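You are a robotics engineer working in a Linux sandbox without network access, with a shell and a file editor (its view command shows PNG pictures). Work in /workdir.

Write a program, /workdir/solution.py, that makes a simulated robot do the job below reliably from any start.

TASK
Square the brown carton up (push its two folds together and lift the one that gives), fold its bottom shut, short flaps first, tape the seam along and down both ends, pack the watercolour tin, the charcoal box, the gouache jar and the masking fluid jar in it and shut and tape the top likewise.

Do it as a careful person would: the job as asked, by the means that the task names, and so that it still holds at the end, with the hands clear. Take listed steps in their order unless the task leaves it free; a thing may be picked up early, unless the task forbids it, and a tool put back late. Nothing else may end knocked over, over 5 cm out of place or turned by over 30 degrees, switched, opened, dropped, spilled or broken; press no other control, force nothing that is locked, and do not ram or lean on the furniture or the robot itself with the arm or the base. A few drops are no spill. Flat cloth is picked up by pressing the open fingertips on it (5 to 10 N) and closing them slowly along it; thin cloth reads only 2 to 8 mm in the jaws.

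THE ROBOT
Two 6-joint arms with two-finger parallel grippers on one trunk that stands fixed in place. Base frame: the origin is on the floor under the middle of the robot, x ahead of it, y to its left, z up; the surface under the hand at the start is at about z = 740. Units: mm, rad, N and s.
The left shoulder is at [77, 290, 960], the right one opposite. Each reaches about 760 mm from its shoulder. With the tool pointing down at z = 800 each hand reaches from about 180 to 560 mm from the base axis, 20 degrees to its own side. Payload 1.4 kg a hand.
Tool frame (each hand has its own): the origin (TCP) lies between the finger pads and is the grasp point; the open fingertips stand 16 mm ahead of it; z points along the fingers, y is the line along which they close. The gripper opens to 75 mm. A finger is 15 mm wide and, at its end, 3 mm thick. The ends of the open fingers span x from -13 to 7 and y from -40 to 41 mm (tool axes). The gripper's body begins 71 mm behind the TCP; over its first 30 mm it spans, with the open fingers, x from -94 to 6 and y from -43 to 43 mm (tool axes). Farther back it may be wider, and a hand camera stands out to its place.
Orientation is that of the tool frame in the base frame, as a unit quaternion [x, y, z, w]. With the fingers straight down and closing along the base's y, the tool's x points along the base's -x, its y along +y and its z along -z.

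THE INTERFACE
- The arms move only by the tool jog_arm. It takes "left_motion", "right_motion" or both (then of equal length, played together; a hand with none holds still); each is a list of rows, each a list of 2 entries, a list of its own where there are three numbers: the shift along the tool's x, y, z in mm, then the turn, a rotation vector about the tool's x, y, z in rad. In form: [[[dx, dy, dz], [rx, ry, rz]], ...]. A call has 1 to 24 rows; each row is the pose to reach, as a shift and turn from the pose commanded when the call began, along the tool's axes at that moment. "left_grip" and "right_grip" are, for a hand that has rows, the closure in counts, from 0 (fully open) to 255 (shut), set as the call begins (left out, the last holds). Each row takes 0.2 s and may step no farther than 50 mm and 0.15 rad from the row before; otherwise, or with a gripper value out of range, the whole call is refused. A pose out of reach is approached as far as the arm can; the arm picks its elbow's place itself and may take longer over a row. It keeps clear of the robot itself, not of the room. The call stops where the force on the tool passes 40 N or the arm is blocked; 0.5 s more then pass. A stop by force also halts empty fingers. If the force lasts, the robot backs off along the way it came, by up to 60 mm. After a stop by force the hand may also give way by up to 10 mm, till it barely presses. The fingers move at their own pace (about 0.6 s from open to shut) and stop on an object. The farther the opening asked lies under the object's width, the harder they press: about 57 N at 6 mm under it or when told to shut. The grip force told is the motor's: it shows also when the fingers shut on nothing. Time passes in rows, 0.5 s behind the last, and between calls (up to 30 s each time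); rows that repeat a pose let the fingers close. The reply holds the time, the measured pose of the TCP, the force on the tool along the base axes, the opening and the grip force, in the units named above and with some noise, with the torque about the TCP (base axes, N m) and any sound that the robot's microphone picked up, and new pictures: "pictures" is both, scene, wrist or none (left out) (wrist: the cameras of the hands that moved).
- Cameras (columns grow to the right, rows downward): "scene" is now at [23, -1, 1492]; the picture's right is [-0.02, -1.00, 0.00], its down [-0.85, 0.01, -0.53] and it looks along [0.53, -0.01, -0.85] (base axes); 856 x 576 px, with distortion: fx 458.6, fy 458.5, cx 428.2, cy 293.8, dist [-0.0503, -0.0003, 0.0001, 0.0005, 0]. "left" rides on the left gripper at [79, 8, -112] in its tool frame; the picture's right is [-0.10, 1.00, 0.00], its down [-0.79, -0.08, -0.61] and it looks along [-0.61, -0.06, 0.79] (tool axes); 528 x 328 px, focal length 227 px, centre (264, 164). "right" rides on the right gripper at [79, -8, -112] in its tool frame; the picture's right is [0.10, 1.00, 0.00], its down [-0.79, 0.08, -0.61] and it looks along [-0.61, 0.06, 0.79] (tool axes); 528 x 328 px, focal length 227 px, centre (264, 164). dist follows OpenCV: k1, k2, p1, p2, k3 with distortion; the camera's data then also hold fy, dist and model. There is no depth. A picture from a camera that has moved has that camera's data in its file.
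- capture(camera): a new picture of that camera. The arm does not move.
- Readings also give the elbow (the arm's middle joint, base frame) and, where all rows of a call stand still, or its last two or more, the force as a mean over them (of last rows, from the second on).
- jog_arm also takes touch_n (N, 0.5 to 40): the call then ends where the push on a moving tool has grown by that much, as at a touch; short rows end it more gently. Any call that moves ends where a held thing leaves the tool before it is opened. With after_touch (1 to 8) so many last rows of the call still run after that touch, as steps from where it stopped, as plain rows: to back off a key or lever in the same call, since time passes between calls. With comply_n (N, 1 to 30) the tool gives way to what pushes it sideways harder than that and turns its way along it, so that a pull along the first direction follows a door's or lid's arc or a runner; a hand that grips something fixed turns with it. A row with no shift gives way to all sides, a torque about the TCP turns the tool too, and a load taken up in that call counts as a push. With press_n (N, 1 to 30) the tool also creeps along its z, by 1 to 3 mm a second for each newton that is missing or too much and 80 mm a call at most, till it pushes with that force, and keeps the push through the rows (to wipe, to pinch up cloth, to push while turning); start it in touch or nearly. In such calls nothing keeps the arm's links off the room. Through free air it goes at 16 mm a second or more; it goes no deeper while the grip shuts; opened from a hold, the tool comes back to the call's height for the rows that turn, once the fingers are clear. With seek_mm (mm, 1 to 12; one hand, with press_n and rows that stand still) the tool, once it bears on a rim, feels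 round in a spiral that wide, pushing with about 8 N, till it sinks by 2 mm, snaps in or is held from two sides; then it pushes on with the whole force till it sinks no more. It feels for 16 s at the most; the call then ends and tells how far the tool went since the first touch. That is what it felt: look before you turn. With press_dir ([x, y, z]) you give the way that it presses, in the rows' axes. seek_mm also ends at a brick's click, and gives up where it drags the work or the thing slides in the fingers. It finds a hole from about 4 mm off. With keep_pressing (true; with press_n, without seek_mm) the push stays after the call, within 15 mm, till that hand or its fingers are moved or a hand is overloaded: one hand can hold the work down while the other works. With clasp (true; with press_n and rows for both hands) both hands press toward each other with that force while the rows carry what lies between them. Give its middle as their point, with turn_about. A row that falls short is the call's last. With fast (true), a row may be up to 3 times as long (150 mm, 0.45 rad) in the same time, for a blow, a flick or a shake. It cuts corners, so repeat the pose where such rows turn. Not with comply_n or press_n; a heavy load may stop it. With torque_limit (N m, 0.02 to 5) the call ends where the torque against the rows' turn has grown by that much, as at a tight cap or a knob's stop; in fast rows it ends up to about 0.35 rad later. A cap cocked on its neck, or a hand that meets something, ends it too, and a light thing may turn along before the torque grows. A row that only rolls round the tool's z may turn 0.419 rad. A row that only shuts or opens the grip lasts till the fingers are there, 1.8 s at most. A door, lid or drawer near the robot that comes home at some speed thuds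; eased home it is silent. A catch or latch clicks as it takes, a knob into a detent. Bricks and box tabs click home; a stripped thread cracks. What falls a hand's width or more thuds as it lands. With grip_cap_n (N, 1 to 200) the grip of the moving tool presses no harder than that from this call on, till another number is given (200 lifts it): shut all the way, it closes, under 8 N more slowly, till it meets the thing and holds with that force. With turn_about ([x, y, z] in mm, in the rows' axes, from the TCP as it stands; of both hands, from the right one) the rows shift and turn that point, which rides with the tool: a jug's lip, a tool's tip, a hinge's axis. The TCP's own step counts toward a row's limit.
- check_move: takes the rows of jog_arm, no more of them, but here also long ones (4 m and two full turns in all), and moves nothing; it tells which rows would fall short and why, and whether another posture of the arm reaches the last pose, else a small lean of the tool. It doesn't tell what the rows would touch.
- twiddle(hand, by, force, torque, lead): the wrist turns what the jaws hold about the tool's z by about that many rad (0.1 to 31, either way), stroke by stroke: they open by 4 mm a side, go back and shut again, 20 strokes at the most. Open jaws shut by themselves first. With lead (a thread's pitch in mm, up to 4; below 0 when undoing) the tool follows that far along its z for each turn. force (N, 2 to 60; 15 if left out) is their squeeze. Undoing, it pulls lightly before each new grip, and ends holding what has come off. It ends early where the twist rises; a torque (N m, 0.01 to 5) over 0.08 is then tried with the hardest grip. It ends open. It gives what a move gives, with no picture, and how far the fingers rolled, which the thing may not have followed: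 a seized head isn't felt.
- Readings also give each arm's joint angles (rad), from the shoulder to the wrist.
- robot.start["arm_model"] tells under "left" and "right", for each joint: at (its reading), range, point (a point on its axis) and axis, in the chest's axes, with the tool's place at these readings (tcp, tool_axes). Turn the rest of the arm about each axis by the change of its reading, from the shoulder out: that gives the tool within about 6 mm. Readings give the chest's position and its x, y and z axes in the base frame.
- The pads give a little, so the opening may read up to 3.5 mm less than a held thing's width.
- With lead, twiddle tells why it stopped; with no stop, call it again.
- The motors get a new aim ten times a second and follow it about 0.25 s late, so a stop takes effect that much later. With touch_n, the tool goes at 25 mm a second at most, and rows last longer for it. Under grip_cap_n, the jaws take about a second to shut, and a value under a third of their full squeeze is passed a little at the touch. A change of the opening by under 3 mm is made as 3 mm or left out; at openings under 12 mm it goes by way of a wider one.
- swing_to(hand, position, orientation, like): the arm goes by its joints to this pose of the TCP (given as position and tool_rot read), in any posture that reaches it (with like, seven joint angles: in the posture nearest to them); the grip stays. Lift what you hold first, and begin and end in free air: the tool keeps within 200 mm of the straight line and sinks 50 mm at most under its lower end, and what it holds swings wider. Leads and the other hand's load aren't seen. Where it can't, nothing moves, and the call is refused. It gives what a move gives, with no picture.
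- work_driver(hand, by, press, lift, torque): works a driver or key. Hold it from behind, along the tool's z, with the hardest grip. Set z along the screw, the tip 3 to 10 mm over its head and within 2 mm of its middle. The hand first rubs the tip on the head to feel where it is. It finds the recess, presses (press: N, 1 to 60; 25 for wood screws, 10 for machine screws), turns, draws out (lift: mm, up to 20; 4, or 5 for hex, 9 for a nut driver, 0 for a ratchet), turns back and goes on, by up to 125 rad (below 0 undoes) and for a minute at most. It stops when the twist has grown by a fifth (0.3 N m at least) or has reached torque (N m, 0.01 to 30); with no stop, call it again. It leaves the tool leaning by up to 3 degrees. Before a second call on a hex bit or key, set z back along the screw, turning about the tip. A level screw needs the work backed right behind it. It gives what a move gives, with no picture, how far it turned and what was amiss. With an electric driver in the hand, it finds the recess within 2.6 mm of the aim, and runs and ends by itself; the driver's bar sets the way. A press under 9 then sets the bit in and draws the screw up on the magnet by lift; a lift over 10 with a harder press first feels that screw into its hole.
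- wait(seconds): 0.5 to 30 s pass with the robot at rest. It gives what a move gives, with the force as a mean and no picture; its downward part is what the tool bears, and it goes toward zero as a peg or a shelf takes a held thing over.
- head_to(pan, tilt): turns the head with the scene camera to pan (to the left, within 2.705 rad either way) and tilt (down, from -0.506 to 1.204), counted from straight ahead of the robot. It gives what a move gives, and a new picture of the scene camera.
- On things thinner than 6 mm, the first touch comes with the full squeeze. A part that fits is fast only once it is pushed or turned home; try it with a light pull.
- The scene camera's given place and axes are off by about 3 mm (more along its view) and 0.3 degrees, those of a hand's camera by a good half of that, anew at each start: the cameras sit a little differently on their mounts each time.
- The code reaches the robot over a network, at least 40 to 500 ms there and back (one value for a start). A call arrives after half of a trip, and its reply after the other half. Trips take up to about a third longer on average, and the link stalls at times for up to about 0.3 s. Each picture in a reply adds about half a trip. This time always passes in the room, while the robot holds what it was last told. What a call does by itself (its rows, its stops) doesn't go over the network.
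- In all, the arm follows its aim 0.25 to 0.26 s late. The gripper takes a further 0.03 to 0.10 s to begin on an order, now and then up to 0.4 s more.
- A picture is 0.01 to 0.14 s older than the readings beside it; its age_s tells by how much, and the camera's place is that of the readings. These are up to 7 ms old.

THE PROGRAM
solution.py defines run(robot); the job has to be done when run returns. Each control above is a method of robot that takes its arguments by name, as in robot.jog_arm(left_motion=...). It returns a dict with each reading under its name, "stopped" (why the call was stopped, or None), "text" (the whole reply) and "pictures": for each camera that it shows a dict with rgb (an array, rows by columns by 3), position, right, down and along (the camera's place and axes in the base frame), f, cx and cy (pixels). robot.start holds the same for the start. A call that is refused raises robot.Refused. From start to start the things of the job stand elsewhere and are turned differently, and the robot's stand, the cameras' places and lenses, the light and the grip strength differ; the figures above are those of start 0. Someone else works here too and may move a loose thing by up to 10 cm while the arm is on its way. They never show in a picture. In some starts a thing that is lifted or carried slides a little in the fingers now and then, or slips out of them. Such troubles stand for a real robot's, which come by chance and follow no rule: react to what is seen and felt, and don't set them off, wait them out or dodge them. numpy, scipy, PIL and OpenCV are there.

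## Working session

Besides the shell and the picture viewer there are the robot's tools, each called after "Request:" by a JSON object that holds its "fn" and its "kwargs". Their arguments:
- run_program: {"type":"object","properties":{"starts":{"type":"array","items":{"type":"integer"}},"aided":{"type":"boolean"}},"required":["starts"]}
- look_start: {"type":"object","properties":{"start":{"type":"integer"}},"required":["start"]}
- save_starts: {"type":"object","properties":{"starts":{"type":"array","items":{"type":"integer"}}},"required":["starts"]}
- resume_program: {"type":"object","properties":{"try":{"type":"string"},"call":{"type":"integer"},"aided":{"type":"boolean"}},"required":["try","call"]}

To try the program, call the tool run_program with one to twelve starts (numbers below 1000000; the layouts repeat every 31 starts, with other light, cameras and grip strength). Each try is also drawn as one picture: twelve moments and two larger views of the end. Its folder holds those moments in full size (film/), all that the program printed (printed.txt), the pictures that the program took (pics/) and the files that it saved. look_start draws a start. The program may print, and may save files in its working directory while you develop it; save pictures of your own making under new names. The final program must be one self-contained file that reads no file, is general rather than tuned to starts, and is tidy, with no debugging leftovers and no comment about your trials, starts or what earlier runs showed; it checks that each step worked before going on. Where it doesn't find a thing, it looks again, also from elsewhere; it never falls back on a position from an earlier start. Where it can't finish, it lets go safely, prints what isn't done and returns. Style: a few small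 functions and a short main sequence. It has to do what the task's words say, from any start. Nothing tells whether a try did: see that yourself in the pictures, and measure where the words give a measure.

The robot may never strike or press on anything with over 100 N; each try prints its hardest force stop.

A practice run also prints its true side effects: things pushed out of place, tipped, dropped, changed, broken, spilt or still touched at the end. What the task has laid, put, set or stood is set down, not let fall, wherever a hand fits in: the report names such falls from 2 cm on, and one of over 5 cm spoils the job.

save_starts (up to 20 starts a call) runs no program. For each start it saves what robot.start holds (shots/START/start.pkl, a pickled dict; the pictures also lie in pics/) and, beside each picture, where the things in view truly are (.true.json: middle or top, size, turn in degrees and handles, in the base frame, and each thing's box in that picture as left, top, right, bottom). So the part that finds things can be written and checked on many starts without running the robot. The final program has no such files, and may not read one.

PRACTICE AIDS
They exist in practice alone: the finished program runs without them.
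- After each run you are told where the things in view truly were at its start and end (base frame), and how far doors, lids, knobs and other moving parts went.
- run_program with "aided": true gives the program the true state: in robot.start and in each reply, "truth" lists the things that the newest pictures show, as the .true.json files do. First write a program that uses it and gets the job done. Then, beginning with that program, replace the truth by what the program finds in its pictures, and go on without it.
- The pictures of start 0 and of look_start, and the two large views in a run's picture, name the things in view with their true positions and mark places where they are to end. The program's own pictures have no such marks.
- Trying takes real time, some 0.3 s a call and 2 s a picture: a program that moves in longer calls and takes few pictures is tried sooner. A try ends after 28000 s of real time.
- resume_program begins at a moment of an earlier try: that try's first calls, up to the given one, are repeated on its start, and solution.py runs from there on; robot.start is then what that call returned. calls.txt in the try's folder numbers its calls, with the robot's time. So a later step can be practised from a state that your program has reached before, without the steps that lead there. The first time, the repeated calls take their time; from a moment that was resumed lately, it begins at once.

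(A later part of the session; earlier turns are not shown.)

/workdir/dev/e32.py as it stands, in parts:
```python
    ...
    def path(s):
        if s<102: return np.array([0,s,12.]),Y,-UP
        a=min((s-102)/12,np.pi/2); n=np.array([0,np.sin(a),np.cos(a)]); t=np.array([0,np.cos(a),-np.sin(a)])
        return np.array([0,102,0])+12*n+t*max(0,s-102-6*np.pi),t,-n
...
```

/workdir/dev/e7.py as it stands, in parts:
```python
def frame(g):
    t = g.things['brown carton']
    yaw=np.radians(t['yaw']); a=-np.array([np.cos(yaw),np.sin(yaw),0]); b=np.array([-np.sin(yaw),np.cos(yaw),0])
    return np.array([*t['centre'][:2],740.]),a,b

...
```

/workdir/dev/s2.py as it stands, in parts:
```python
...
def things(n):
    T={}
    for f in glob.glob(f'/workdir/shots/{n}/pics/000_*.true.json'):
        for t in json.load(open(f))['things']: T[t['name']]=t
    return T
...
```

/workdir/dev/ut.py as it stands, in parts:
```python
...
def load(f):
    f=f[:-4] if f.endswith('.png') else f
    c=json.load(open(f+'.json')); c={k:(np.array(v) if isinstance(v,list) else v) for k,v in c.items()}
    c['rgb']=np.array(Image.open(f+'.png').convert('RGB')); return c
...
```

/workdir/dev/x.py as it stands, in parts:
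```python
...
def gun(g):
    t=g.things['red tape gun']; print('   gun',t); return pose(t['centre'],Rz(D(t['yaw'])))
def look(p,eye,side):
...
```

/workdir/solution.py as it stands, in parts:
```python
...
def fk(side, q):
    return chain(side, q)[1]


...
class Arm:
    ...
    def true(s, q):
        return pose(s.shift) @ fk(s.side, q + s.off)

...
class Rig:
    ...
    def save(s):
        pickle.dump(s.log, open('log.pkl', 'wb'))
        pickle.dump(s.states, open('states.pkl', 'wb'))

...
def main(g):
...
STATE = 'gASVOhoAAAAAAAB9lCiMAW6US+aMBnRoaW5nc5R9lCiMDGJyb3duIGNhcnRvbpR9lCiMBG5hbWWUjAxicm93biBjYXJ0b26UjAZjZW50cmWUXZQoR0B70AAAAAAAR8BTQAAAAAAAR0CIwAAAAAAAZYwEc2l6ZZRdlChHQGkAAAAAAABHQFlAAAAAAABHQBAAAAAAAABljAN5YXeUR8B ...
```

```bash
cd /workdir/dev; for f in e28 e31 e33 e36; do echo "## $f"; cat $f.py; done; cat col.py ut.py
```

```text
## e28

def main(g):
    A=pose([424,-93,740],Rz(D(-7))); B=pose([380,-80,740])
    g.mem['zc']=121; stroke(g,A,B,(-73,73),(0,174),150)
    g.mem['zc']=72; stroke(g,B,pose([380,-80,740]),(-121,53),(0,144),122)
## e31

def main(g):
    for h in SIDE: g.arm[h].push=None
    g.move(**{h:pose([-sd*15,sd*10,70])@g.goal(h) for h,sd in SIDE.items()},step=12)
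    g.move(**{h:pose([-sd*15,sd*120,0])@g.goal(h) for h,sd in SIDE.items()},pictures='scene'); flaps(g)
    g.things['inside']=dict(top=[420,-70,0],yaw=-35)
    slide(g,pose([424,-92,740],Rz(D(-9))),pose([420,-70,740],Rz(D(55))),135)
    K=where(g,914)
    g.travel(right=pose([480,-300,950],aimz(40,50,-UP)),left=pose([-20,40,70])@g.goal("left")); g.travel(left=pose([330,220,1000],DOWN),right=pose([380,-400,950],DOWN))
    fetch(g); flaps(g)
    R=K[:3,:3]@aimz(-90,45,-UP)
    def L(z,y=70): return pose(at(K,[0,y,z])-R@[7,0,16],R)
    g.travel(left=L(100),left_grip=0); g.move(left=L(75),settle=1,pictures='both'); flaps(g)
    for z,F,w in ((45,1,75),(30,5,70),(15,8,60),(0,12,50)):
        g.arm['left'].push=(-F*UP,np.array([7,0,16.]))
        g.move(left=L(z),left_grip=int(255*(1-w/75)),step=8)
    g.call('capture',camera='scene'); flaps(g); K=where(g,914); g.mem['K']=K
    T=Tape(g,K); P,st,push=T.P,T.st,T.push
    g.travel(right=[up(g.goal('right'),30),P(-170,0,10)]); g.move(right=P(-135,-45,10),settle=1,pictures='scene'); st('near')
    g.move(right=P(-116,-45,10),step=6)
    push(5,0); g.move(right=P(-115,-45,10),step=6,hold=4); st('press')
    push(5,2); g.move(right=P(-115,-20,10),step=5); st('up')
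    g.move(right=P(-115,0,10),step=5); st('up')
    push(4,-3); g.move(right=P(-111,9,5),step=5)
    push(1,-5); g.move(right=P(-100,12,0),step=5,pictures='scene'); st('corner')
    g.move(right=P(-60,12,-5),step=6); st('top')
    g.move(right=P(-15,12,-10),step=6,pictures='scene'); st('top')
    g.arm['left'].push=None; g.move(left=L(25))
    R2=K[:3,:3]@aimz(-150,45,Y); L2=lambda z,x=52,y=20: tip(at(K,[x,y,z]),R2)
    g.move(left=L2(40,60,70),left_grip=255); g.move(left=L2(15),settle=1); g.move(left=L2(0),step=6)
    g.arm['left'].push=(-12*UP,np.array([0,0,16.])); g.move(left=L2(0),hold=2,pictures='both'); g.show('held'); st('held')
    push(0,-4)
    for y,th in ((20,-20),(50,-30),(75,-42),(97,-52)):
        g.move(right=P(y,12,th),step=6,turn=.05); st(y)
    for y,z,th,fy,fz in ((108,8,-53,-1,-3),(112,0,-53,-3,-2),(112,-10,-53,-4,0),(112,-30,-53,-4,0),(112,-50,-53,-4,0),(112,-75,-53,-4,0),(112,-75,-45,-4,0),(112,-75,-35,-4,0),(112,-75,-25,-4,0),(112,-75,-15,-4,0)):
        push(fy,fz); g.move(right=P(y,z,th),step=5,turn=.05,pictures='scene' if z in (0,-50) else None); st((y,z))
        if 'snap' in g.r.get('heard',''): break
    push(0,0); g.move(right=[P(135,-70,-35),P(140,50,-25),P(-200,80,0)],step=25,pictures='scene'); st('away')
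    g.arm['left'].push=None; g.move(left=L2(60),pictures='scene'); flaps(g)
## e33

def main(g):
    K=g.mem['K']; T=Tape(g,K); P,st,push=T.P,T.st,T.push
    def now(): return at(inv(K)@g.pose('right')@inv(T.H),ROL)
    def go(y,z,th,fy,fz,**kw):
        push(fy,fz); g.move(right=P(y,z,th),step=5,turn=.05,**kw); print((y,z),now().round(),(K[:3,:3].T@g.r['right_contact_force']).round(),g.r.get('heard'))
    for y,th in ((50,-30),(75,-45),(90,-56)): go(y,12,th,.5,-3)
    y=90
    while now()[2]>8 and y<135: y+=4; go(y,12,-56,.5,-1.5)
    go(y,-1,-56,0,0); go(112,-3,-56,-1,0); go(112,-3,-56,-4,0,hold=3)
    for z in (-10,-20,-30,-45,-60,-75): go(112,z,-56,-4,0)
    go(135,-75,-56,0,0); g.move(right=[P(140,50,-25),P(-100,80,0)],step=25,pictures='scene')
## e36

def main(g):
    K=pose([373,-78,843],Rz(D(-1)))
    def P(an,r=55,o=4,tl=10,dz=0):
        c,s=np.cos(D(an)),np.sin(D(an))
        return {h:K@tip(np.array([-5,sd*(101+r*s-o*c),r*c+o*s+dz]),lean(15,-sd*tl)) for h,sd in SIDE.items()}
    g.travel(**P(0,55,22,10,50),left_grip=255,right_grip=255); g.move(**P(0,55,22),settle=1,pictures='scene'); flaps(g)
    for an,f in ((0,0),(15,2),(30,3),(50,4),(70,4),(90,4),(105,4)):
        for h,sd in SIDE.items(): g.arm[h].push=(f*np.array([0,sd*np.cos(D(an)),-np.sin(D(an))]),np.array([0,0,14.]))
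        g.move(**P(an),step=12,pictures='scene'); g.show(an); flaps(g)
    for h in SIDE: g.arm[h].push=None
    g.move(**P(60),step=15); g.move(**P(20,70,10),step=20); g.move(**P(20,70,10,10,40),pictures='scene'); flaps(g)
# design-time collision checker
from ut import *
import itertools
from scipy.spatial import cKDTree, ConvexHull
from functools import lru_cache
def box(x,y,z): return np.array(list(itertools.product(x,y,z)),float)
def fill(P,d=7):
    H=ConvexHull(P); o=[]
    for s in H.simplices:
        a,b,c=P[s]; n=int(max(np.linalg.norm(a-b),np.linalg.norm(a-c),np.linalg.norm(b-c))/d)+1
        o+=[a+(b-a)*i/n+(c-a)*j/n for i in range(n+1) for j in range(n+1-i)]
    o=np.array(o); return o[np.unique(np.round(o/4),axis=0,return_index=True)[1]]
@lru_cache(None)
def hand(side,w):
    P=[]
    for s in (1,-1):
        P.append(np.r_[box((-13,7),(s*w/2,s*(w/2+3)),(16,)),box((-62,7),(s*w/2,s*(w/2+25)),(-58,))])
        P.append(box((-85,7),(s*w/2,s*(w/2+25)),(-60,-71)))
    P.append(box((-94,6),(-43,43),(-71,-88)))
    a=np.arange(8)*np.pi/4
    P.append(np.array([(-44+32*np.cos(t),32*np.sin(t),z) for t in a for z in (-85,-190)]))
    P.append(box((77,103),(side*8-13,side*8+13),(-107,-133)))
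    P.append(np.r_[box((-20,),(-5,5),(-100,-110)),box((85,),(side*8-5,side*8+5),(-115,-125))])
    return np.vstack([fill(p) for p in P])
def balls(side,T):
    q=ik(side,T); p,_=chain(side,q); R=Rz(-side*q[0])@Ry(q[1]+q[2]-np.pi/2+q[3]); L=np.linspace
    return np.vstack([L(p[0],p[1],10),L(p[1],p[2],10),L(p[2],p[3],4),L(p[3],p[3]+R@[0,0,70],4)])
def between(TL,TR,wl=0,wr=0,extra=None):
    A,B=at(TL,hand(1,wl)),at(TR,hand(-1,wr))
    if extra is not None: B=np.vstack([B,extra])
    a,b=balls(1,TL),balls(-1,TR); tA,tB=cKDTree(A),cKDTree(B)
    return min(tA.query(B)[0].min(),tA.query(b)[0].min()-38,tB.query(a)[0].min()-38,cKDTree(a).query(b)[0].min()-76)
def dbox(P,F,lo,hi):
    p=at(inv(F),P); d=np.maximum(np.array(lo)-p,p-np.array(hi))
    return np.linalg.norm(np.maximum(d,0),axis=1)+np.minimum(d.max(1),0)
def panels(K,short=(0,0),long=(0,0)):
    # K: rim centre (short hinge height), x across, y along
    o={}
    for s,a in zip((1,-1),short):
        o['wallS%d'%s]=(K,(-73,s*101-2,-168),(73,s*101+2,0)); o['flapS%d'%s]=(K@pose([0,s*101,0],Rx(s*np.radians(a))),(-69,-2,0),(69,2,70))
    for s,a in zip((1,-1),long):
        o['wallL%d'%s]=(K,(s*71-2,-103,-168),(s*71+2,103,4)); o['flapL%d'%s]=(K@pose([s*71,0,4],Ry(-s*np.radians(a))),(-2,-100,0),(2,100,71))
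    return o
def clear(side,T,w,pan,skip=0):
    P=hand(side,w); P=at(T,P[P[:,2]<16-skip]); return {k:round(float(dbox(P,*v).min())) for k,v in pan.items()}
@lru_cache(None)
def guncloud():
    a=np.arange(16)*np.pi/8; cyl=lambda x,y,r,z: np.array([(x+r*np.cos(t),y+r*np.sin(t),h) for t in a for h in z])
    return np.vstack([fill(cyl(36,7.5,55,(-29,27))),fill(cyl(141.5,-50.5,12,(-29,29))),fill(box((-153,-30),(-28,-6),(-17,17))),fill(box((60,130),(-55,-20),(-29,25)))])
@lru_cache(None)
def _wrist():
    a=np.arange(12)*np.pi/6
    return np.vstack([fill(np.array([(32*np.cos(t),32*np.sin(t),z) for t in a for z in (30,100)])),fill(box((-100,0),(-32,32),(30,75)))])
def wrist(side,T):
    q=ik(side,T); p,_=chain(side,q); return at(pose(p[3],Rz(-side*q[0])@Ry(q[1]+q[2]-np.pi/2+q[3])),_wrist())
import sys,json,pickle,glob,os; sys.path.insert(0,'/workdir/dev')
from lib0 import *
from PIL import Image,ImageDraw
np.set_printoptions(precision=2,suppress=True,linewidth=200)
def load(f):
    f=f[:-4] if f.endswith('.png') else f
    c=json.load(open(f+'.json')); c={k:(np.array(v) if isinstance(v,list) else v) for k,v in c.items()}
    c['rgb']=np.array(Image.open(f+'.png').convert('RGB')); return c
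def project(c,P):
    d=np.asarray(P,float)-c['position']; z=d@c['along']; x=d@c['right']/z; y=d@c['down']/z
    if 'dist' in c:
        k1,k2,p1,p2,k3=c['dist']; r=x*x+y*y; g=1+r*(k1+r*(k2+r*k3))
        x,y=x*g+2*p1*x*y+p2*(r+2*x*x),y*g+p1*(r+2*y*y)+2*p2*x*y
    return np.stack([c['cx']+c['f']*x,c['cy']+c.get('fy',c['f'])*y],-1)
def ortho(c,T,xr,yr,res):
    xs=np.arange(xr[0],xr[1],res);ys=np.arange(yr[1],yr[0],-res)
    X,Y=np.meshgrid(xs,ys);uv=project(c,at(T,np.stack([X,Y,0*X],-1))).astype(np.float32)
    return cv2.remap(c['rgb'],uv[...,0]-.5,uv[...,1]-.5,cv2.INTER_CUBIC)
def grid(im,xr,yr,res,st=20):
    im=Image.fromarray(im);d=ImageDraw.Draw(im,'RGBA')
    for x in range(int(np.ceil(xr[0]/st))*st,xr[1],st):
        d.line(((x-xr[0])/res,0,(x-xr[0])/res,9999),fill=(0,255,255,70)); d.text(((x-xr[0])/res+1,0),str(x),fill='yellow')
    for y in range(int(np.ceil(yr[0]/st))*st,yr[1],st):
        d.line((0,(yr[1]-y)/res,9999,(yr[1]-y)/res),fill=(0,255,255,70)); d.text((0,(yr[1]-y)/res),str(y),fill='yellow')
    return np.array(im)
SIDE={'left':1,'right':-1}
def read(r,h): return pose(r[h+'_position'],Rotation.from_quat(r[h+'_tool_rot']).as_matrix())
def jac(s,q):
    T=fk(s,q);J=[]
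    for i in range(6):
        d=np.zeros(6);d[i]=1e-5;U=fk(s,q+d);J.append(np.r_[(U[:3,3]-T[:3,3])/1000,rotvec(U[:3,:3]@T[:3,:3].T)]/1e-5)
    return np.array(J).T
def last(): return sorted(glob.glob('/workdir/runs/*start*'))[-1]
```

View /workdir/start0/pics/000_scene.png

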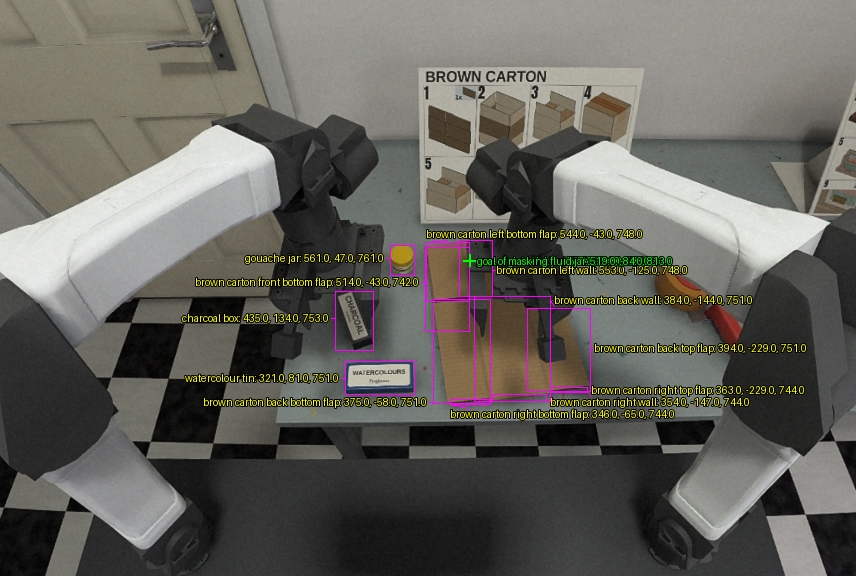

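```bash
cd /workdir/dev; cat cal2.py | head -70; python3 - <<'E'
import pickle
s=pickle.load(open('/workdir/shots/1/start.pkl','rb'))
print(s.keys())
L=pickle.load(open('/workdir/runs/056_start1/log.pkl','rb'))
print(L[-5][2]['text'][:1500])
print([l[2].get('heard') for l in L if l[2].get('heard')])
E
tail -3 /workdir/runs/056_start1/calls.txt | cut -c1-200; ls /workdir/runs/056_start1
```

```text
import sys; sys.path.insert(0,'/workdir/dev')
from ut import *
from scipy.optimize import least_squares
res=pickle.load(open(sys.argv[1]+'/cal.pkl','rb'))
def com(s,q):
    p,T=chain(s,q); return np.array([(p[0]+p[1])/2,(p[1]+p[2])/2,p[2],p[3],at(T,[-40,0,-95])])
M=np.array([1.2,1.0,0.4,0.4,0.7])
def grav(s,q): return np.array([-(com(s,q+np.eye(6)[i]*1e-4)[:,2]-com(s,q)[:,2])@M*9.81/0.1 for i in range(6)])
for h in SIDE:
    s=SIDE[h]; D=[d for d in res if d[0]==h]
    G=[grav(s,d[1]) for d in D]
    Fr=[-jac(s,d[1]).T@np.r_[d[8][h+'_contact_force'],d[8][h+'_moment']] for d in D]
    def resid(x,mode,split=False):
        out=[]
        for d,g,fr in zip(D,G,Fr):
            _,q,T,T1,c,P,Q,n,r,f=d
            dq=x[:6]*1e-3
            if mode>=1: dq=dq+x[15:21]*1e-3*g
            if mode>=2: dq=dq+x[21:27]*1e-3*np.tanh(g/0.05)
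            if mode>=3: dq=dq+x[27:33]*1e-3*np.tanh(fr/np.array([.2,.2,.2,.2,.1,.05]))
            C0=pose(c['position'],np.c_[c['right'],c['down'],c['along']])
            C=pose([x[12],x[13],0],Rz(x[14]*1e-3))@fk(s,q+dq)@inv(fk(s,q))@C0@pose(x[6:9],Rotation.from_rotvec(x[9:12]*1e-3).as_matrix())
            p=at(inv(C),P); uv=p[:,:2]/p[:,2:]*c['f']+[c['cx'],c['cy']]
            out.append(((uv-Q)*n).sum(1))
        if split: return out
        return np.r_[np.concatenate(out),x[:6]/30,x[6:9]/.5,x[9:12]/1.,x[12:15]/.2,x[15:]/20]
    for mode in range(4):
        o=least_squares(resid,np.zeros(33),args=(mode,),loss='soft_l1',f_scale=1)
        print(h,mode,'rms',np.array([np.sqrt((e**2).mean()) for e in resid(o.x,mode,True)]).round(1).tolist()); np.set_printoptions(precision=0)
        print('   off',o.x[:6],'cam',o.x[6:12],'w',o.x[12:15],'flex',o.x[15:21],'play',o.x[21:27],'dir',o.x[27:]); np.set_printoptions(precision=2)
dict_keys(['stopped', 'text', 'clock', 'left_position', 'left_tool_rot', 'left_contact_force', 'left_moment', 'left_width', 'left_grip_force', 'left_joint angles', 'left_elbow', 'right_position', 'right_tool_rot', 'right_contact_force', 'right_moment', 'right_width', 'right_grip_force', 'right_joint angles', 'right_elbow', 'chest position', 'chest axes', 'head pan, tilt', 'pictures', 'arm_model'])
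clock: 370.1
left_position: [422.6, -8.4, 929.2]
left_tool_rot: [0.195, 0.9, -0.385, 0.069]
left_contact_force: [0.2, 2.0, 14.7]
left_moment: [-0.05, 0.04, 0.0]
left_width: 0.0
left_grip_force: 40.1
left_joint angles: [0.461, 0.641, 0.0, 1.358, 0.74, 0.855, 0.187]
left_elbow: [219.0, 220.9, 1172.1]
right_position: [308.4, 1.7, 1096.8]
right_tool_rot: [-0.458, 0.543, 0.044, 0.702]
right_contact_force: [-0.9, -1.5, 4.0]
right_moment: [-0.49, -0.58, -0.15]
right_width: 22.6
right_grip_force: 54.9
right_joint angles: [1.079, -0.401, 0.0, 2.487, -0.506, 1.887, -0.635]
right_elbow: [21.0, -373.0, 1202.9]
right joints allow a turn about the tool's z of: [2.618, -1.396]
chest position: [-0.2, -0.1, 960.0]
chest axes: [[1.0, 0.0, 0.0003], [0.0, 1.0, 0.0], [-0.0003, 0.0, 1.0]]
head pan, tilt: [0.077, 1.009]
['rip', 'rip', 'rip', 'snap, rip', 'rip, rip', 'rip', 'rip, rip', 'rip', 'rip', 'rip', 'snap']
196 378.2 s jog_arm
197 380.1 s jog_arm
198 382.3 s jog_arm
calls.txt
film
film.png
log.pkl
pics
printed.txt
solution.py
states.pkl
```

```bash
mkdir -p /workdir/src; cd /workdir/src
cat > a_math.py <<'E'
import itertools

import cv2
import numpy as np
from scipy.optimize import least_squares
from scipy.spatial.transform import Rotation

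TABLE = 740.0
X, Y, UP = np.eye(3)


class Trouble(Exception):
    """A step did not go as it should."""


# ---------------------------------------------------------------- poses (4 x 4, mm)

def unit(v):
    return np.asarray(v, float) / np.linalg.norm(v)


def shift(x=0.0, y=0.0, z=0.0):
    T = np.eye(4)
    T[:3, 3] = x, y, z
    return T


def spin(axis, angle):
    """Turn about a coordinate axis, in rad; an array of angles gives an array of poses."""
    c, s = np.cos(angle), np.sin(angle)
    i, j = (axis + 1) % 3, (axis + 2) % 3
    T = np.zeros(np.shape(angle) + (4, 4))
    T[..., axis, axis] = T[..., 3, 3] = 1
    T[..., i, i] = T[..., j, j] = c
    T[..., j, i], T[..., i, j] = s, -s
    return T


def Rx(degrees):
    return spin(0, np.radians(degrees))


def Ry(degrees):
    return spin(1, np.radians(degrees))


def Rz(degrees):
    return spin(2, np.radians(degrees))


def sin(degrees):
    return np.sin(np.radians(degrees))


def cos(degrees):
    return np.cos(np.radians(degrees))


def turn(vector):
    T = np.eye(4)
    T[:3, :3] = Rotation.from_rotvec(vector).as_matrix()
    return T


def turn_of(T):
    return Rotation.from_matrix(T[:3, :3]).as_rotvec()


def pointing(z, x=None, y=None):
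    """Orientation with the given z axis, and its x (or y) axis as near as can be to the given one."""
    z = unit(z)
    x = np.cross(y, z) if x is None else np.asarray(x, float)
    x = unit(x - z * (x @ z))
    T = np.eye(4)
    T[:3, :3] = np.column_stack([x, np.cross(z, x), z])
    return T


def heading(azimuth, pitch):
    """Direction with this azimuth, pitched down."""
    return np.array([cos(pitch) * cos(azimuth), cos(pitch) * sin(azimuth), -sin(pitch)])


def at(T, points):
    return np.asarray(points, float) @ T[:3, :3].T + T[:3, 3]


def inv(T):
    return np.linalg.inv(T)


def up(T, height):
    return shift(z=height) @ T


def blend(A, B, s):
    T = A @ turn(s * turn_of(inv(A) @ B))
    T[:3, 3] = A[:3, 3] + s * (B[:3, 3] - A[:3, 3])
    return T


def apart(A, B):
    """Distance (mm) and angle (rad) between two poses."""
    return np.linalg.norm(A[:3, 3] - B[:3, 3]), np.linalg.norm(turn_of(inv(A) @ B))


def spot(x, y, yaw=0.0):
    """A frame on the table."""
    return shift(x, y, TABLE) @ Rz(yaw)


def yaw_of(T):
    return np.degrees(np.arctan2(T[1, 0], T[0, 0]))


def wrap(angle, period=360):
    return (angle + period / 2) % period - period / 2


class Box:
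    """A block given by a frame and its extent along that frame's axes."""

    def __init__(self, frame, xs, ys, zs):
        self.frame, self.span = frame, np.sort([xs, ys, zs]).astype(float)

    def corners(self):
        return at(self.frame, list(itertools.product(*self.span)))

    def distance(self, points):
        local = (points - self.frame[:3, 3]) @ self.frame[:3, :3]
        out = np.maximum(self.span[:, 0] - local, local - self.span[:, 1])
        return np.linalg.norm(np.maximum(out, 0), axis=-1) + np.minimum(out.max(-1), 0)


E
cat > b_arm.py <<'E'
# ---------------------------------------------------------------- the arms

LIMITS = np.array([[-2.583, 3.019], [-1.535, 2.059], [0.3, 3.054], [-1.535, 1.535], [0.035, 3.106], [-2.059, 2.059]])
STIFFNESS = np.array([80, 80, 80, 10, 10, 10.0])
FRICTION = np.array([5, 20, 14, 11, 9, 10]) * 1e-3
TIP = np.array([0, 0, 14.0])
ASIDE = np.array([-1.05, 0.15, 1.55, 1.2, 1.571, 0.0])


def links(side, q):
    """Frames of the six joints and of the tool. side is +1 for the left arm, -1 for the right."""
    q = np.moveaxis(np.asarray(q, float), -1, 0)
    steps = [shift(60, 300 * side, 960) @ spin(2, -side * q[0]), shift(20) @ spin(1, q[1]),
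             shift(z=264) @ spin(1, q[2] - np.pi / 2), shift(245, 0, 60) @ spin(1, q[3]),
             shift(74) @ spin(2, side * (q[4] - np.pi / 2)), spin(0, -side * q[5]), Ry(90) @ shift(44, 0, 166.3)]
    return list(itertools.accumulate(steps, np.matmul))


def joints(side, T):
    """Joint angles for a tool pose, or None where the arm is too short."""
    wrist = at(T, [-44, 0, -166.3]) - [60, 300 * side, 960]
    yaw = np.arctan2(wrist[1], wrist[0])
    M = spin(2, -yaw) @ T @ Ry(-90)
    swing, pitch = np.arcsin(np.clip(M[1, 0], -1, 1)), np.arctan2(-M[2, 0], M[0, 0])
    N = spin(2, -swing) @ spin(1, -pitch) @ M
    r, h = np.hypot(*wrist[:2]) - 20 - 74 * np.cos(pitch), wrist[2] + 74 * np.sin(pitch)
    fore = np.hypot(245, 60)
    c = (r * r + h * h - 264 ** 2 - fore ** 2) / (2 * 264 * fore)
    if abs(c) > 1:
        return None
    bend = np.arccos(c)
    q1 = np.arctan2(r, h) - np.arctan2(fore * np.sin(bend), 264 + fore * c)
    q2 = bend + np.arctan2(60, 245)
    return np.array([-side * yaw, q1, q2, pitch - q1 - q2 + np.pi / 2, np.pi / 2 + side * swing,
                     -side * np.arctan2(N[2, 1], N[1, 1])])


def torques(side, q, force, point):
    """Joint torques (N m) that go with a force at a point given in the tool's frame."""
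    frames = links(side, q)
    axes = [-side * UP, Y, Y, Y, side * UP, -side * X]
    where = at(frames[-1], point)
    return np.array([F[:3, :3] @ a @ np.cross(where - F[:3, 3], force) for F, a in zip(frames, axes)]) / 1000


class Arm:
    """One arm: maps true poses to commands, allowing for its calibration, friction and softness."""

    def __init__(self, name):
        self.name, self.side = name, 1 if name == "left" else -1
        s = self.side
        self.camera = shift(79, 7.6 * s, -111.8) @ pointing([-0.609, -0.06 * s, 0.791], x=[-0.098 * s, 0.995, 0])
        self.offset, self.base = np.zeros(6), np.eye(4)
        self.push = self.weight = None
        self.load = []

    def read(self, reply):
        self.q = np.delete(reply[self.name + "_joint angles"], 2)
        self.width = reply[self.name + "_width"]

    def anchor(self):
        """Take the measured pose as the commanded one, as the robot does after a stop."""
        self.command, self.want, self.goal = links(self.side, self.q)[-1], self.q, self.pose
        self.sense, self.bias = np.zeros(6), np.zeros(6)

    def frames(self, q):
        return [self.base @ F for F in links(self.side, q + self.offset)]

    @property
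    def pose(self):
        return self.frames(self.q)[-1]

    def solve(self, T):
        q = joints(self.side, inv(self.base) @ T)
        return None if q is None else q - self.offset

    def slack(self, T):
        """How far (rad) a pose keeps from the joints' limits; negative if it is out of reach."""
        q = self.solve(T)
        return -1.0 if q is None else min((q - LIMITS[:, 0]).min(), (LIMITS[:, 1] - q).min())

    def aim(self, T):
        """The pose to command next so that the tool gets to T, pushing as told."""
        if self.slack(T) < -0.06:
            raise Trouble(f"the {self.name} hand can't reach {T[:3, 3].round()}")
        q = self.solve(T)
        self.sense = np.clip(self.sense + (q - self.want) / 0.003, -1, 1)
        self.bias = self.bias * np.exp(-np.abs(q - self.want) / 0.15)
        self.want, self.goal = q, T
        give = sum(torques(self.side, q, *f) for f in (self.push, self.weight) if f) / STIFFNESS
        q = np.clip(q + self.bias + FRICTION * self.sense + give, LIMITS[:, 0] + 0.004, LIMITS[:, 1] - 0.004)
        return links(self.side, q)[-1]

    def correct(self):
        error = self.want - self.q
        large = np.abs(error) > np.array([2, 2, 2, 4, 4, 6]) * 1e-3
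        self.sense = np.where(large, np.sign(error), self.sense)
        self.bias = self.bias + error * large

    def balls(self, q):
        """Centres and radii of balls that cover the arm, the hand and its load."""
        w, s = self.width / 2, self.side
        finger = [(-3, w + 3, 8, 10), (-9, w + 6, -12, 16), (-18, w + 9, -36, 24), (-18, w + 6, -64, 26),
                  (-64, w + 6, -68, 28), (-72, 22, -80, 24)]
        hand = finger + [(x, -y, z, r) for x, y, z, r in finger] + list(self.load)
        hand += [(-44, 0, -115, 35), (-44, 0, -165, 35), (10, 0, -108, 16), (45, 0, -114, 16), (90, 8 * s, -120, 23)]
        parts = {1: [(0, 0, z, 45) for z in (0, 70, 140, 200, 264)],
                 2: [(x, 0, 60, 42) for x in (30, 90, 145, 195, 245)],
                 3: [(74, 0, 66, 42), (20, 0, 50, 36)], 6: hand}
        frames = self.frames(q)
        centres = [np.array(b)[:, :3] @ np.swapaxes(frames[i][..., :3, :3], -1, -2) + frames[i][..., None, :3, 3]
                   for i, b in parts.items()]
        return np.concatenate(centres, -2), np.concatenate([np.array(b)[:, 3] for b in parts.values()])

    def clearance(self, q, boxes, other=None, other_q=None):
        """Least distance from the boxes and from the other arm, for each of the postures."""
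        centres, radii = self.balls(q)
        gaps = [(box.distance(centres[..., 3:, :]) - radii[3:]).min(-1) for box in boxes]
        if other:
            theirs, sizes = other.balls(other.q if other_q is None else other_q)
            between = np.linalg.norm(centres[..., :, None, :] - theirs[..., None, :, :], axis=-1)
            gaps.append((between - radii[:, None] - sizes).min((-1, -2)))
        return np.min(gaps, 0)


def line(postures, step=0.05):
    """Closely spaced postures along straight lines through the given ones."""
    legs = [np.linspace(a, b, 2 + int(np.abs((b - a) * [1.5, 1.5, 1.5, 1, 1, 0.6]).max() / step))[1:]
            for a, b in zip(postures, postures[1:])]
    return np.vstack([postures[0], *legs])


def plan(arm, goal, boxes, other, margin=22):
    """A way in joint space that keeps clear of the boxes and the other arm."""
    start = arm.want
    ends = arm.clearance(np.array([start, goal]), boxes, other)

    def free(way):
        q = line(way)
        need = np.minimum(margin, np.minimum(ends[0] - 2 + 25 * np.linalg.norm(q - start, axis=1),
                                             ends[1] - 2 + 25 * np.linalg.norm(q - goal, axis=1)))
        return all((arm.clearance(q[k], boxes, other) >= need[k]).all() for k in (np.s_[2::5], np.s_[:]))

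    def retreats(q):
        T = arm.frames(q)[-1]
        poses = [up(T @ shift(z=-back), rise) for back, rise in ((0, 60), (60, 0), (40, 80), (0, 140))]
        return [[]] + [[arm.solve(P)] for P in poses if arm.slack(P) > 0]

    random = np.random.default_rng(0)
    middles = [[]] + [[np.clip(start + (goal - start) * random.random() + random.normal(0, spread, 6),
                               LIMITS[:, 0] + 0.1, LIMITS[:, 1] - 0.1)] for spread in np.linspace(0.1, 0.7, 60)]
    ways = [[start, *a, *m, *b, goal] for a in retreats(start) if free([start, *a, *a[:1], start])
            for b in retreats(goal) if free([goal, *b, *b[:1], goal]) for m in middles]
    for way in sorted(ways, key=lambda w: np.linalg.norm(np.diff(w, axis=0), axis=1).sum()):
        if free(way):
            return line(way)
    raise Trouble(f"no free way for the {arm.name} hand")


E
cat > c_rig.py <<'E'
# ---------------------------------------------------------------- moving

def spaced(ways, step, angle):
    """Fill in poses so that no hand's step is longer than given; all ways end up equally long."""
    count = max(map(len, ways.values()))
    ways = {arm: way + way[-1:] * (count - len(way)) for arm, way in ways.items()}
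    rows = {arm: [] for arm in ways}
    for i in range(count - 1):
        parts = max(max(np.divide(apart(*way[i:i + 2]), (step, angle))) for way in ways.values())
        parts = max(1, int(np.ceil(parts - 1e-6)))
        for arm, way in ways.items():
            rows[arm] += [blend(way[i], way[i + 1], (j + 1) / parts) for j in range(parts)]
    return rows


class Rig:
    """The robot with its two arms, and what is known of the room."""

    def __init__(self, robot):
        self.robot, self.heard = robot, []
        self.left, self.right = self.arms = Arm("left"), Arm("right")
        self.fixed = [Box(np.eye(4), (-100, 1500), (-1500, 1500), (0, TABLE)),
                      Box(np.eye(4), (-200, 135), (-215, 215), (0, 930)),
                      Box(np.eye(4), (-100, 70), (-70, 70), (0, 1600))]
        self.things = {}
        for arm in self.arms:
            arm.read(robot.start)
            arm.anchor()

    def other(self, arm):
        return self.right if arm is self.left else self.left

    def boxes(self, but=()):
        return self.fixed + [box for name, thing in self.things.items() if name not in but for box in thing.boxes()]

    def call(self, control, **arguments):
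        reply = getattr(self.robot, control)(**arguments)
        self.heard += [sound.strip() for sound in (reply.get("heard") or "").split(",") if sound]
        if "left_width" in reply:
            for arm in self.arms:
                arm.read(reply)
        return reply

    def send(self, commands, grips=None, **options):
        rows = spaced({arm: [arm.command] + way for arm, way in commands.items()}, 49, 0.148)
        for arm, width in (grips or {}).items():
            options[arm.name + "_grip"] = round(255 * (1 - width / 75))
        for first in range(0, max(map(len, rows.values())), 24):
            for arm, way in rows.items():
                steps = [inv(arm.command) @ T for T in way[first:first + 24]]
                options[arm.name + "_motion"] = [[T[:3, 3].tolist(), turn_of(T).tolist()] for T in steps]
                arm.command = way[first:first + 24][-1]
            reply = self.call("jog_arm", **options)
            why = reply["stopped"] or next((key for key in reply if "out of reach" in key or "short" in key), None)
            if why:
                for arm in rows:
                    arm.push = None
                    arm.anchor()
                raise Trouble(f"a move ended early: {why}")

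    def move(self, ways, step=25, angle=0.09, hold=1, settle=0, grips=None):
        """Straight lines through the poses (one, or a list) given for each arm."""
        ways = {arm: [arm.goal] + (way if isinstance(way, list) else [way]) for arm, way in ways.items()}
        commands = {arm: [arm.aim(T) for T in way] for arm, way in spaced(ways, step, angle).items()}
        self.send({arm: way + way[-1:] * hold for arm, way in commands.items()}, grips)
        for _ in range(settle):
            for arm in ways:
                arm.correct()
            self.send({arm: [arm.aim(arm.goal)] * 2 for arm in ways})

    def grip(self, widths):
        self.move({arm: arm.goal for arm in widths}, hold=3, grips=widths)

    def travel(self, goals, grips=None, settle=0):
        """Go through free air to a pose or a posture for each arm, round whatever is in the way."""
        postures = {}
        for arm, goal in goals.items():
            if goal.ndim == 2 and arm.slack(goal) < -0.06:
                raise Trouble(f"the {arm.name} hand can't reach {goal[:3, 3].round()}")
            postures[arm] = arm.solve(goal) if goal.ndim == 2 else goal
            arm.push, arm.width = None, max(arm.width, (grips or {}).get(arm, 0))
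        if len(goals) == 2:
            ways = {arm: plan(arm, q, self.boxes(), None) for arm, q in postures.items()}
            count = max(map(len, ways.values()))
            ways = {arm: way[np.linspace(0, len(way) - 1, count).round().astype(int)] for arm, way in ways.items()}
            gaps = self.left.clearance(ways[self.left], [], self.right, ways[self.right])
            if gaps.min() >= min(22, gaps[0] - 2, gaps[-1] - 2):
                return self.follow(ways, grips, settle)
        for arm in sorted(goals, key=lambda a: -a.clearance(postures[a], [], self.other(a))):
            grip = {arm: grips[arm]} if arm in (grips or {}) else None
            self.follow({arm: plan(arm, postures[arm], self.boxes(), self.other(arm))}, grip, settle)

    def follow(self, ways, grips, settle):
        poses = {arm: arm.frames(way)[-1] for arm, way in ways.items()}
        count, kept = max(map(len, ways.values())), [0]
        for i in range(1, count - 1):
            if any(max(np.divide(apart(way[kept[-1]], way[i + 1]), (44, 0.13))) > 1 for way in poses.values()):
                kept.append(i)
        self.move({arm: list(way[kept[1:] + [-1]]) for arm, way in poses.items()}, 46, 0.14, settle=settle, grips=grips)


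E
cat > z_dev.py <<'E'

# ======================================================================= DEV LAYER (not in the final program)
import pickle, os, base64, time, traceback
np.set_printoptions(precision=1, suppress=True, linewidth=220)
TRUTH = {}
DEV = dict(n=0, log=[], snaps={}, pics=0)


class Spy:
    def __init__(s, robot):
        s.robot, s.start = robot, robot.start
        s.Refused = getattr(robot, 'Refused', RuntimeError)
        s.note(robot.start)

    def note(s, r):
        DEV['last'] = r
        for t in r.get('truth', []):
            TRUTH[t['name'].replace('brown carton ', '')] = t

    def __getattr__(s, name):
        def call(**kw):
            r = getattr(s.robot, name)(**kw)
            DEV['n'] += 1
            s.note(r)
            small = {k: v for k, v in kw.items() if 'motion' not in k}
            DEV['log'].append((DEV['n'], name, small, {k: v for k, v in r.items() if k not in ('pictures', 'text')}))
            return r
        return call


def snap(rig, tag):
    robot, rig.robot = rig.robot, None
    DEV['snaps'][tag] = (DEV['n'], pickle.dumps((rig, TRUTH)))
    rig.robot = robot
    print('SNAP', tag, DEV['n'], 't=%.0f' % next((l[3]['clock'] for l in DEV['log'][::-1] if 'clock' in l[3]), 0))


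def show(rig, tag=''):
    o = f"{tag} #{DEV['n']}"
    I = lambda v: ','.join('%d' % round(x) for x in v)
    r = next((l[3] for l in DEV['log'][::-1] if 'clock' in l[3]), None)
    for a in rig.arms:
        T, G = a.pose, a.goal
        o += f" | {a.name[0]} p {I(T[:3,3])} off {I(T[:3,3]-G[:3,3])} deg {I(np.degrees(turn_of(T@inv(G))))} F {I(r[a.name+'_contact_force']) if r else ''} w {a.width:.0f}"
    print(o)


def dev_run(robot, main):
    spy = Spy(robot)
    if STATE:
        DEV['n'], blob = STATE[0], base64.b64decode(STATE[1])
        rig, old = Unpick(blob)
        TRUTH.update({**old, **TRUTH})
        rig.robot = spy
    else:
        rig = Rig(spy)
    try:
        main(rig)
    except Exception as e:
        print('ERR', repr(e), [f'{f.name}:{f.lineno}' for f in traceback.extract_tb(e.__traceback__)[1:]])
    finally:
        pickle.dump({k: v for k, v in DEV.items() if k != 'last'}, open('dev.pkl', 'wb'))
        print('cpu %.0f calls %d' % (time.process_time(), DEV['n']))


class _P(pickle.Pickler):
    def persistent_id(s, o):
        return o.__name__ if isinstance(o, type) and globals().get(o.__name__) is o and o.__module__ == Rig.__module__ else None


class _U(pickle.Unpickler):
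    def persistent_load(s, name):
        return globals()[name]


def Pick(o):
    import io
    f = io.BytesIO(); _P(f).dump(o); return f.getvalue()


def Unpick(b):
    import io
    return _U(io.BytesIO(b)).load()


E
sed -i 's/pickle.dumps((rig, TRUTH))/Pick((rig, TRUTH))/' z_dev.py
cat > /workdir/mk.sh <<'E'
#!/bin/bash
# mk.sh exp.py [run tag]: dev build of solution.py
cd /workdir; cat src/[a-y]_*.py src/z_dev.py "$1" > solution.py
if [ -n "$2" ]; then python3 -c "
import pickle,base64,glob
d=glob.glob('runs/$2_*')[0]; n,b=pickle.load(open(d+'/dev.pkl','rb'))['snaps']['$3']; print('resume',d[5:],n)
open('solution.py','a').write('STATE = %r\n'%((n,base64.b64encode(b).decode(),'$3'),))"; else echo "STATE = None" >> solution.py; fi
echo "run = lambda robot: dev_run(robot, experiment)" >> solution.py
python3 -c "import ast;ast.parse(open('solution.py').read())"
E
chmod +x /workdir/mk.sh
mkdir -p /workdir/x; cat > /workdir/x/core.py <<'E'
# offline import of the program's parts
import glob,sys,pickle,json
for _f in sorted(glob.glob('/workdir/src/[a-z]_*.py')): exec(compile(open(_f).read(),_f,'exec'))
from PIL import Image,ImageDraw
def loadpic(f):
    f=f[:-4] if f.endswith('.png') else f
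    c=json.load(open(f+'.json')); c['rgb']=np.array(Image.open(f+'.png').convert('RGB')); return c
def devlog(run): return pickle.load(open(glob.glob(f'/workdir/runs/{run}_*')[0]+'/dev.pkl','rb'))
def rundir(run): return glob.glob(f'/workdir/runs/{run}_*')[0]
def sheet(ims,cols,out='/workdir/x/a.png',scale=1):
    ims=[cv2.resize(i,None,fx=scale,fy=scale,interpolation=cv2.INTER_AREA) if scale!=1 else i for i in ims]
    ims=[np.dstack([i]*3) if i.ndim==2 else i for i in ims]
    h,w=max(i.shape[0] for i in ims),max(i.shape[1] for i in ims); S=np.zeros((h*-(-len(ims)//cols),w*cols,3),np.uint8)
    for k,i in enumerate(ims): S[k//cols*h:k//cols*h+i.shape[0],k%cols*w:k%cols*w+i.shape[1]]=i
    Image.fromarray(S).save(out)
E
cd /workdir/x; python3 - <<'E'
from core import *
sys.path.insert(0,'/workdir/dev'); import lib0
q=np.array([.3,.2,1.4,1.0,1.2,.5])
for s in (1,-1):
    T=links(s,q)[-1]; print(np.abs(T-lib0.fk(s,q)).max(), np.abs(joints(s,T)-q).max(), links(s,ASIDE)[-1][:3,3])
    import ut
    print(torques(s,q,np.array([1,2,3.]),np.zeros(3))*1000, ut.jac(s,q).T@np.r_[1,2,3,0,0,0]*1000)
E
```

```text
1.4210854715202004e-14 6.661338147750939e-16 [ 221.6  581.9 1005.1]
[ -911.85 -1103.2  -1040.11  -319.41   134.65    -6.85] [ -911.85 -1103.2  -1040.11  -319.41   134.65    -6.85]
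1.4210854715202004e-14 6.661338147750939e-16 [ 221.64 -581.85 1005.12]
[  522.66  -982.66 -1225.42  -567.15  -379.74   143.52] [  522.66  -982.66 -1225.42  -567.15  -379.74   143.52]
```

```bash
cd /workdir; python3 - <<'E'
import json
for c in ['scene']:
    for t in json.load(open(f'/workdir/shots/1/pics/000_{c}.true.json'))['things']: print({k:v for k,v in t.items() if k!='box'})
E
cat > x/x1.py <<'E'
def outlooks(arm, middle, boxes, count=7):
    random = np.random.default_rng(1)
    found = []
    for _ in range(1500):
        sight = heading(random.uniform(-110, 30) * arm.side, random.uniform(35, 88))
        eye = middle - sight * random.uniform(270, 480)
        T = shift(*eye) @ pointing(sight, x=np.cross(sight, UP)) @ Rz(180 + random.uniform(-100, 100)) @ Rx(-8) @ inv(arm.camera)
        if arm.slack(T) > 0.2 and 830 < T[2, 3] < 1080:
            found.append(arm.solve(T))
    found = np.array(found)
    centres, radii = arm.balls(found)
    own = (arm.side * (centres[..., 1] - np.clip(middle[1], -90, 0)) - radii).min(-1) > 15
    found = found[own & (arm.clearance(found, boxes) > 40)]
    print(arm.name, len(found))
    chosen = [found[np.linalg.norm(found - found.mean(0), axis=1).argmin()]]
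    while len(chosen) < count:
        chosen.append(found[np.linalg.norm(found[:, None] - chosen, axis=2).min(1).argmax()])
    order = [arm.q]
    while chosen:
        order.append(chosen.pop(int(np.linalg.norm(chosen - order[-1], axis=1).argmin())))
    return order[1:]


def experiment(rig):
    L, R = rig.arms
    rig.travel({L: ASIDE, R: ASIDE})
    rig.call('head_to', pan=-0.08, tilt=1.0)
    t = TRUTH['inside']; a = -heading(t['yaw'], 0); b = heading(t['yaw'] + 90, 0)
    mid = np.array([*t['top'][:2], 745.]) + 45 * b - 70 * a
    rig.fixed += [Box(np.eye(4), (mid[0] + 190, 1500), (-1000, 400), (0, 1020)), Box(np.eye(4), (180, 1500), (-1000, 400), (0, 800))]
    views = {arm: outlooks(arm, mid, rig.boxes()) for arm in rig.arms}
    for ql, qr in zip(views[L], views[R]):
        rig.travel({L: ql, R: qr})
        rig.move({L: L.goal, R: R.goal})
        rig.call('capture', camera='left'); rig.call('capture', camera='right')
    rig.travel({L: ASIDE, R: ASIDE})
E
cat > x/dry.py <<'E'
# kinematic dry run of solution.py: dry.py START
import sys,pickle,json,os,numpy as np
n=int(sys.argv[1]); G={'__name__':'sol'}; exec(compile(open('/workdir/solution.py').read(),'solution.py','exec'),G); os.chdir('/tmp')
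class R:
    def __init__(s,n):
        s.start=pickle.load(open(f'/workdir/shots/{n}/start.pkl','rb')); T={}
        for c in ['scene','left','right']:
            for t in json.load(open(f'/workdir/shots/{n}/pics/000_{c}.true.json'))['things']: T[t['name']]=t
        s.start['truth']=[] if G['STATE'] else list(T.values()); s.t=0
    def __getattr__(s,k):
        def f(**kw):
            s.t+=0.2*max([len(v) for k,v in kw.items() if 'motion' in k]+[0])+.7; s.start['clock']=s.t
            return s.start
        return f
old=G['Arm'].read
def read(a,r):
    if hasattr(a,'want'): a.q=a.want
    else: old(a,r)
G['Arm'].read=read; G['DRY']=True
r=R(n); G['run'](r); print('dry ok, t=%.0f'%r.t)
E
./mk.sh x/x1.py; for s in 0 1 8 19 5; do python3 x/dry.py $s; done
```

```text
{'name': 'brown carton', 'centre': [402.0, -53.0, 742.0], 'size': [200.0, 101.0, 4.0], 'yaw': -97.0, 'tilt': 0, 'foot_top_z': [740.0, 743.0]}
{'name': 'watercolour tin', 'centre': [436.0, 133.0, 751.0], 'size': [50.0, 115.0, 22.0], 'yaw': 90.0, 'tilt': 0, 'foot_top_z': [740.0, 762.0]}
{'name': 'brown carton inside', 'top': [358.0, -48.0, 813.0], 'size': [188.0, 128.0], 'yaw': -97.0}
{'name': 'charcoal box', 'centre': [624.0, 222.0, 753.0], 'size': [36.0, 110.0, 26.0], 'yaw': 26.0, 'tilt': 0, 'foot_top_z': [740.0, 766.0]}
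{'name': 'gouache jar', 'centre': [421.0, 218.0, 761.0], 'size': [45.0, 45.0, 42.0], 'yaw': 131.0, 'tilt': 0, 'foot_top_z': [740.0, 782.0]}
{'name': 'masking fluid jar', 'centre': [577.0, 105.0, 761.0], 'size': [41.0, 41.0, 42.0], 'yaw': -72.0, 'tilt': 0, 'foot_top_z': [740.0, 782.0]}
{'name': 'brown carton back bottom flap', 'centre': [300.0, -182.0, 751.0], 'handles': [[270.0, -211.0, 751.0]], 'moves': 'turns', 'axis': [-0.12, -0.99, 0.0], 'pivot': [336.0, -186.0, 751.0], 'now': 0.0, 'shut_open': [90.0, 0.0]}
{'name': 'brown carton front bottom flap', 'centre': [317.0, -43.0, 742.0], 'handles': [[293.0, -8.0, 742.0]], 'moves': 'turns', 'axis': [0.12, 0.99, 0.0], 'pivot': [352.0, -47.0, 742.0], 'now': 0.0, 'shut_open': [90.0, 0.0]}
{'name': 'brown carton left bottom flap', 'centre': [324.0, -14.0, 748.0], 'handles': [[294.0, -33.0, 749.0]], 'moves': 'turns', 'axis': [-0.12, -0.99, 0.03], 'pivot': [359.0, -18.0, 748.0], 'now': 0.0, 'shut_open': [90.0, 0.0]}
{'name': 'brown carton back wall', 'centre': [386.0, -192.0, 751.0], 'moves': 'turns', 'axis': [-0.99, 0.12, 0.0], 'pivot': [374.0, -292.0, 749.0], 'now': 178.0, 'shut_open': [90.0, 0.0]}
{'name': 'brown carton left wall', 'centre': [406.0, -23.0, 748.0], 'moves': 'turns', 'axis': [-0.99, 0.12, 0.0], 'pivot': [398.0, -93.0, 749.0], 'now': 2.0, 'shut_open': [90.0, 0.0]}
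{'name': 'brown carton left top flap', 'centre': [488.0, -33.0, 748.0], 'handles': [[515.0, -36.0, 748.0]], 'moves': 'turns', 'axis': [0.12, 0.99, -0.03], 'pivot': [452.0, -29.0, 748.0], 'now': 0.0, 'shut_open': [90.0, 0.0]}
{'name': 'brown carton back top flap', 'centre': [472.0, -202.0, 751.0], 'handles': [[499.0, -205.0, 751.0]], 'moves': 'turns', 'axis': [0.12, 0.99, 0.0], 'pivot': [436.0, -198.0, 751.0], 'now': 0.0, 'shut_open': [90.0, 0.0]}
{'name': 'brown carton front top flap', 'centre': [488.0, -63.0, 742.0], 'handles': [[515.0, -66.0, 742.0]], 'moves': 'turns', 'axis': [-0.12, -0.99, 0.0], 'pivot': [453.0, -59.0, 742.0], 'now': 0.0, 'shut_open': [90.0, 0.0]}
left 96
right 235
cpu 2 calls 35
dry ok, t=69
left 104
right 215
cpu 2 calls 33
dry ok, t=59
left 6
right 365
cpu 2 calls 35
dry ok, t=61
left 51
right 285
cpu 2 calls 34
dry ok, t=68
left 0
ERR ValueError('attempt to get argmin of an empty sequence') ['experiment:510', 'outlooks:494']
cpu 1 calls 2
dry ok, t=4solution.py:494: RuntimeWarning: Mean of empty slice.
  chosen = [found[np.linalg.norm(found - found.mean(0), axis=1).argmin()]]
numpy/_core/_methods.py:136: RuntimeWarning: invalid value encountered in divide
  ret = um.true_divide(
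```

```bash
cd /workdir; python3 - <<'E'
import re
s=open('x/x1.py').read()
s=s.replace("for _ in range(1500):","for reach in np.linspace(270, 700, 2500):").replace("sight * random.uniform(270, 480)","sight * reach")
s=s.replace("found = found[own & (arm.clearance(found, boxes) > 40)]","found = found[own & (arm.clearance(found, boxes) > 40)][:90]")
open('x/x1.py','w').write(s)
import json
for n in range(31):
    T={}
    for c in ['scene','left','right']:
        for t in json.load(open(f'/workdir/shots/{n}/pics/000_{c}.true.json'))['things']: T[t['name']]=t
    print(n,[k[:5] for k in ['watercolour tin','charcoal box','gouache jar','masking fluid jar','red tape gun'] if k not in T],end='; ')
E
./mk.sh x/x1.py; for s in 8 5; do python3 x/dry.py $s; done
```

```text
0 ['red t']; 1 ['red t']; 2 ['red t']; 3 ['red t']; 4 ['red t']; 5 []; 6 []; 7 ['red t']; 8 ['red t']; 9 []; 10 ['red t']; 11 []; 12 ['red t']; 13 []; 14 ['red t']; 15 []; 16 ['red t']; 17 []; 18 ['red t']; 19 []; 20 ['red t']; 21 []; 22 ['red t']; 23 ['red t']; 24 ['red t']; 25 ['red t']; 26 []; 27 ['red t']; 28 ['red t']; 29 ['red t']; 30 ['red t']; left 41
right 90
cpu 2 calls 34
dry ok, t=61
left 8
right 90
cpu 2 calls 33
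dry ok, t=57
```

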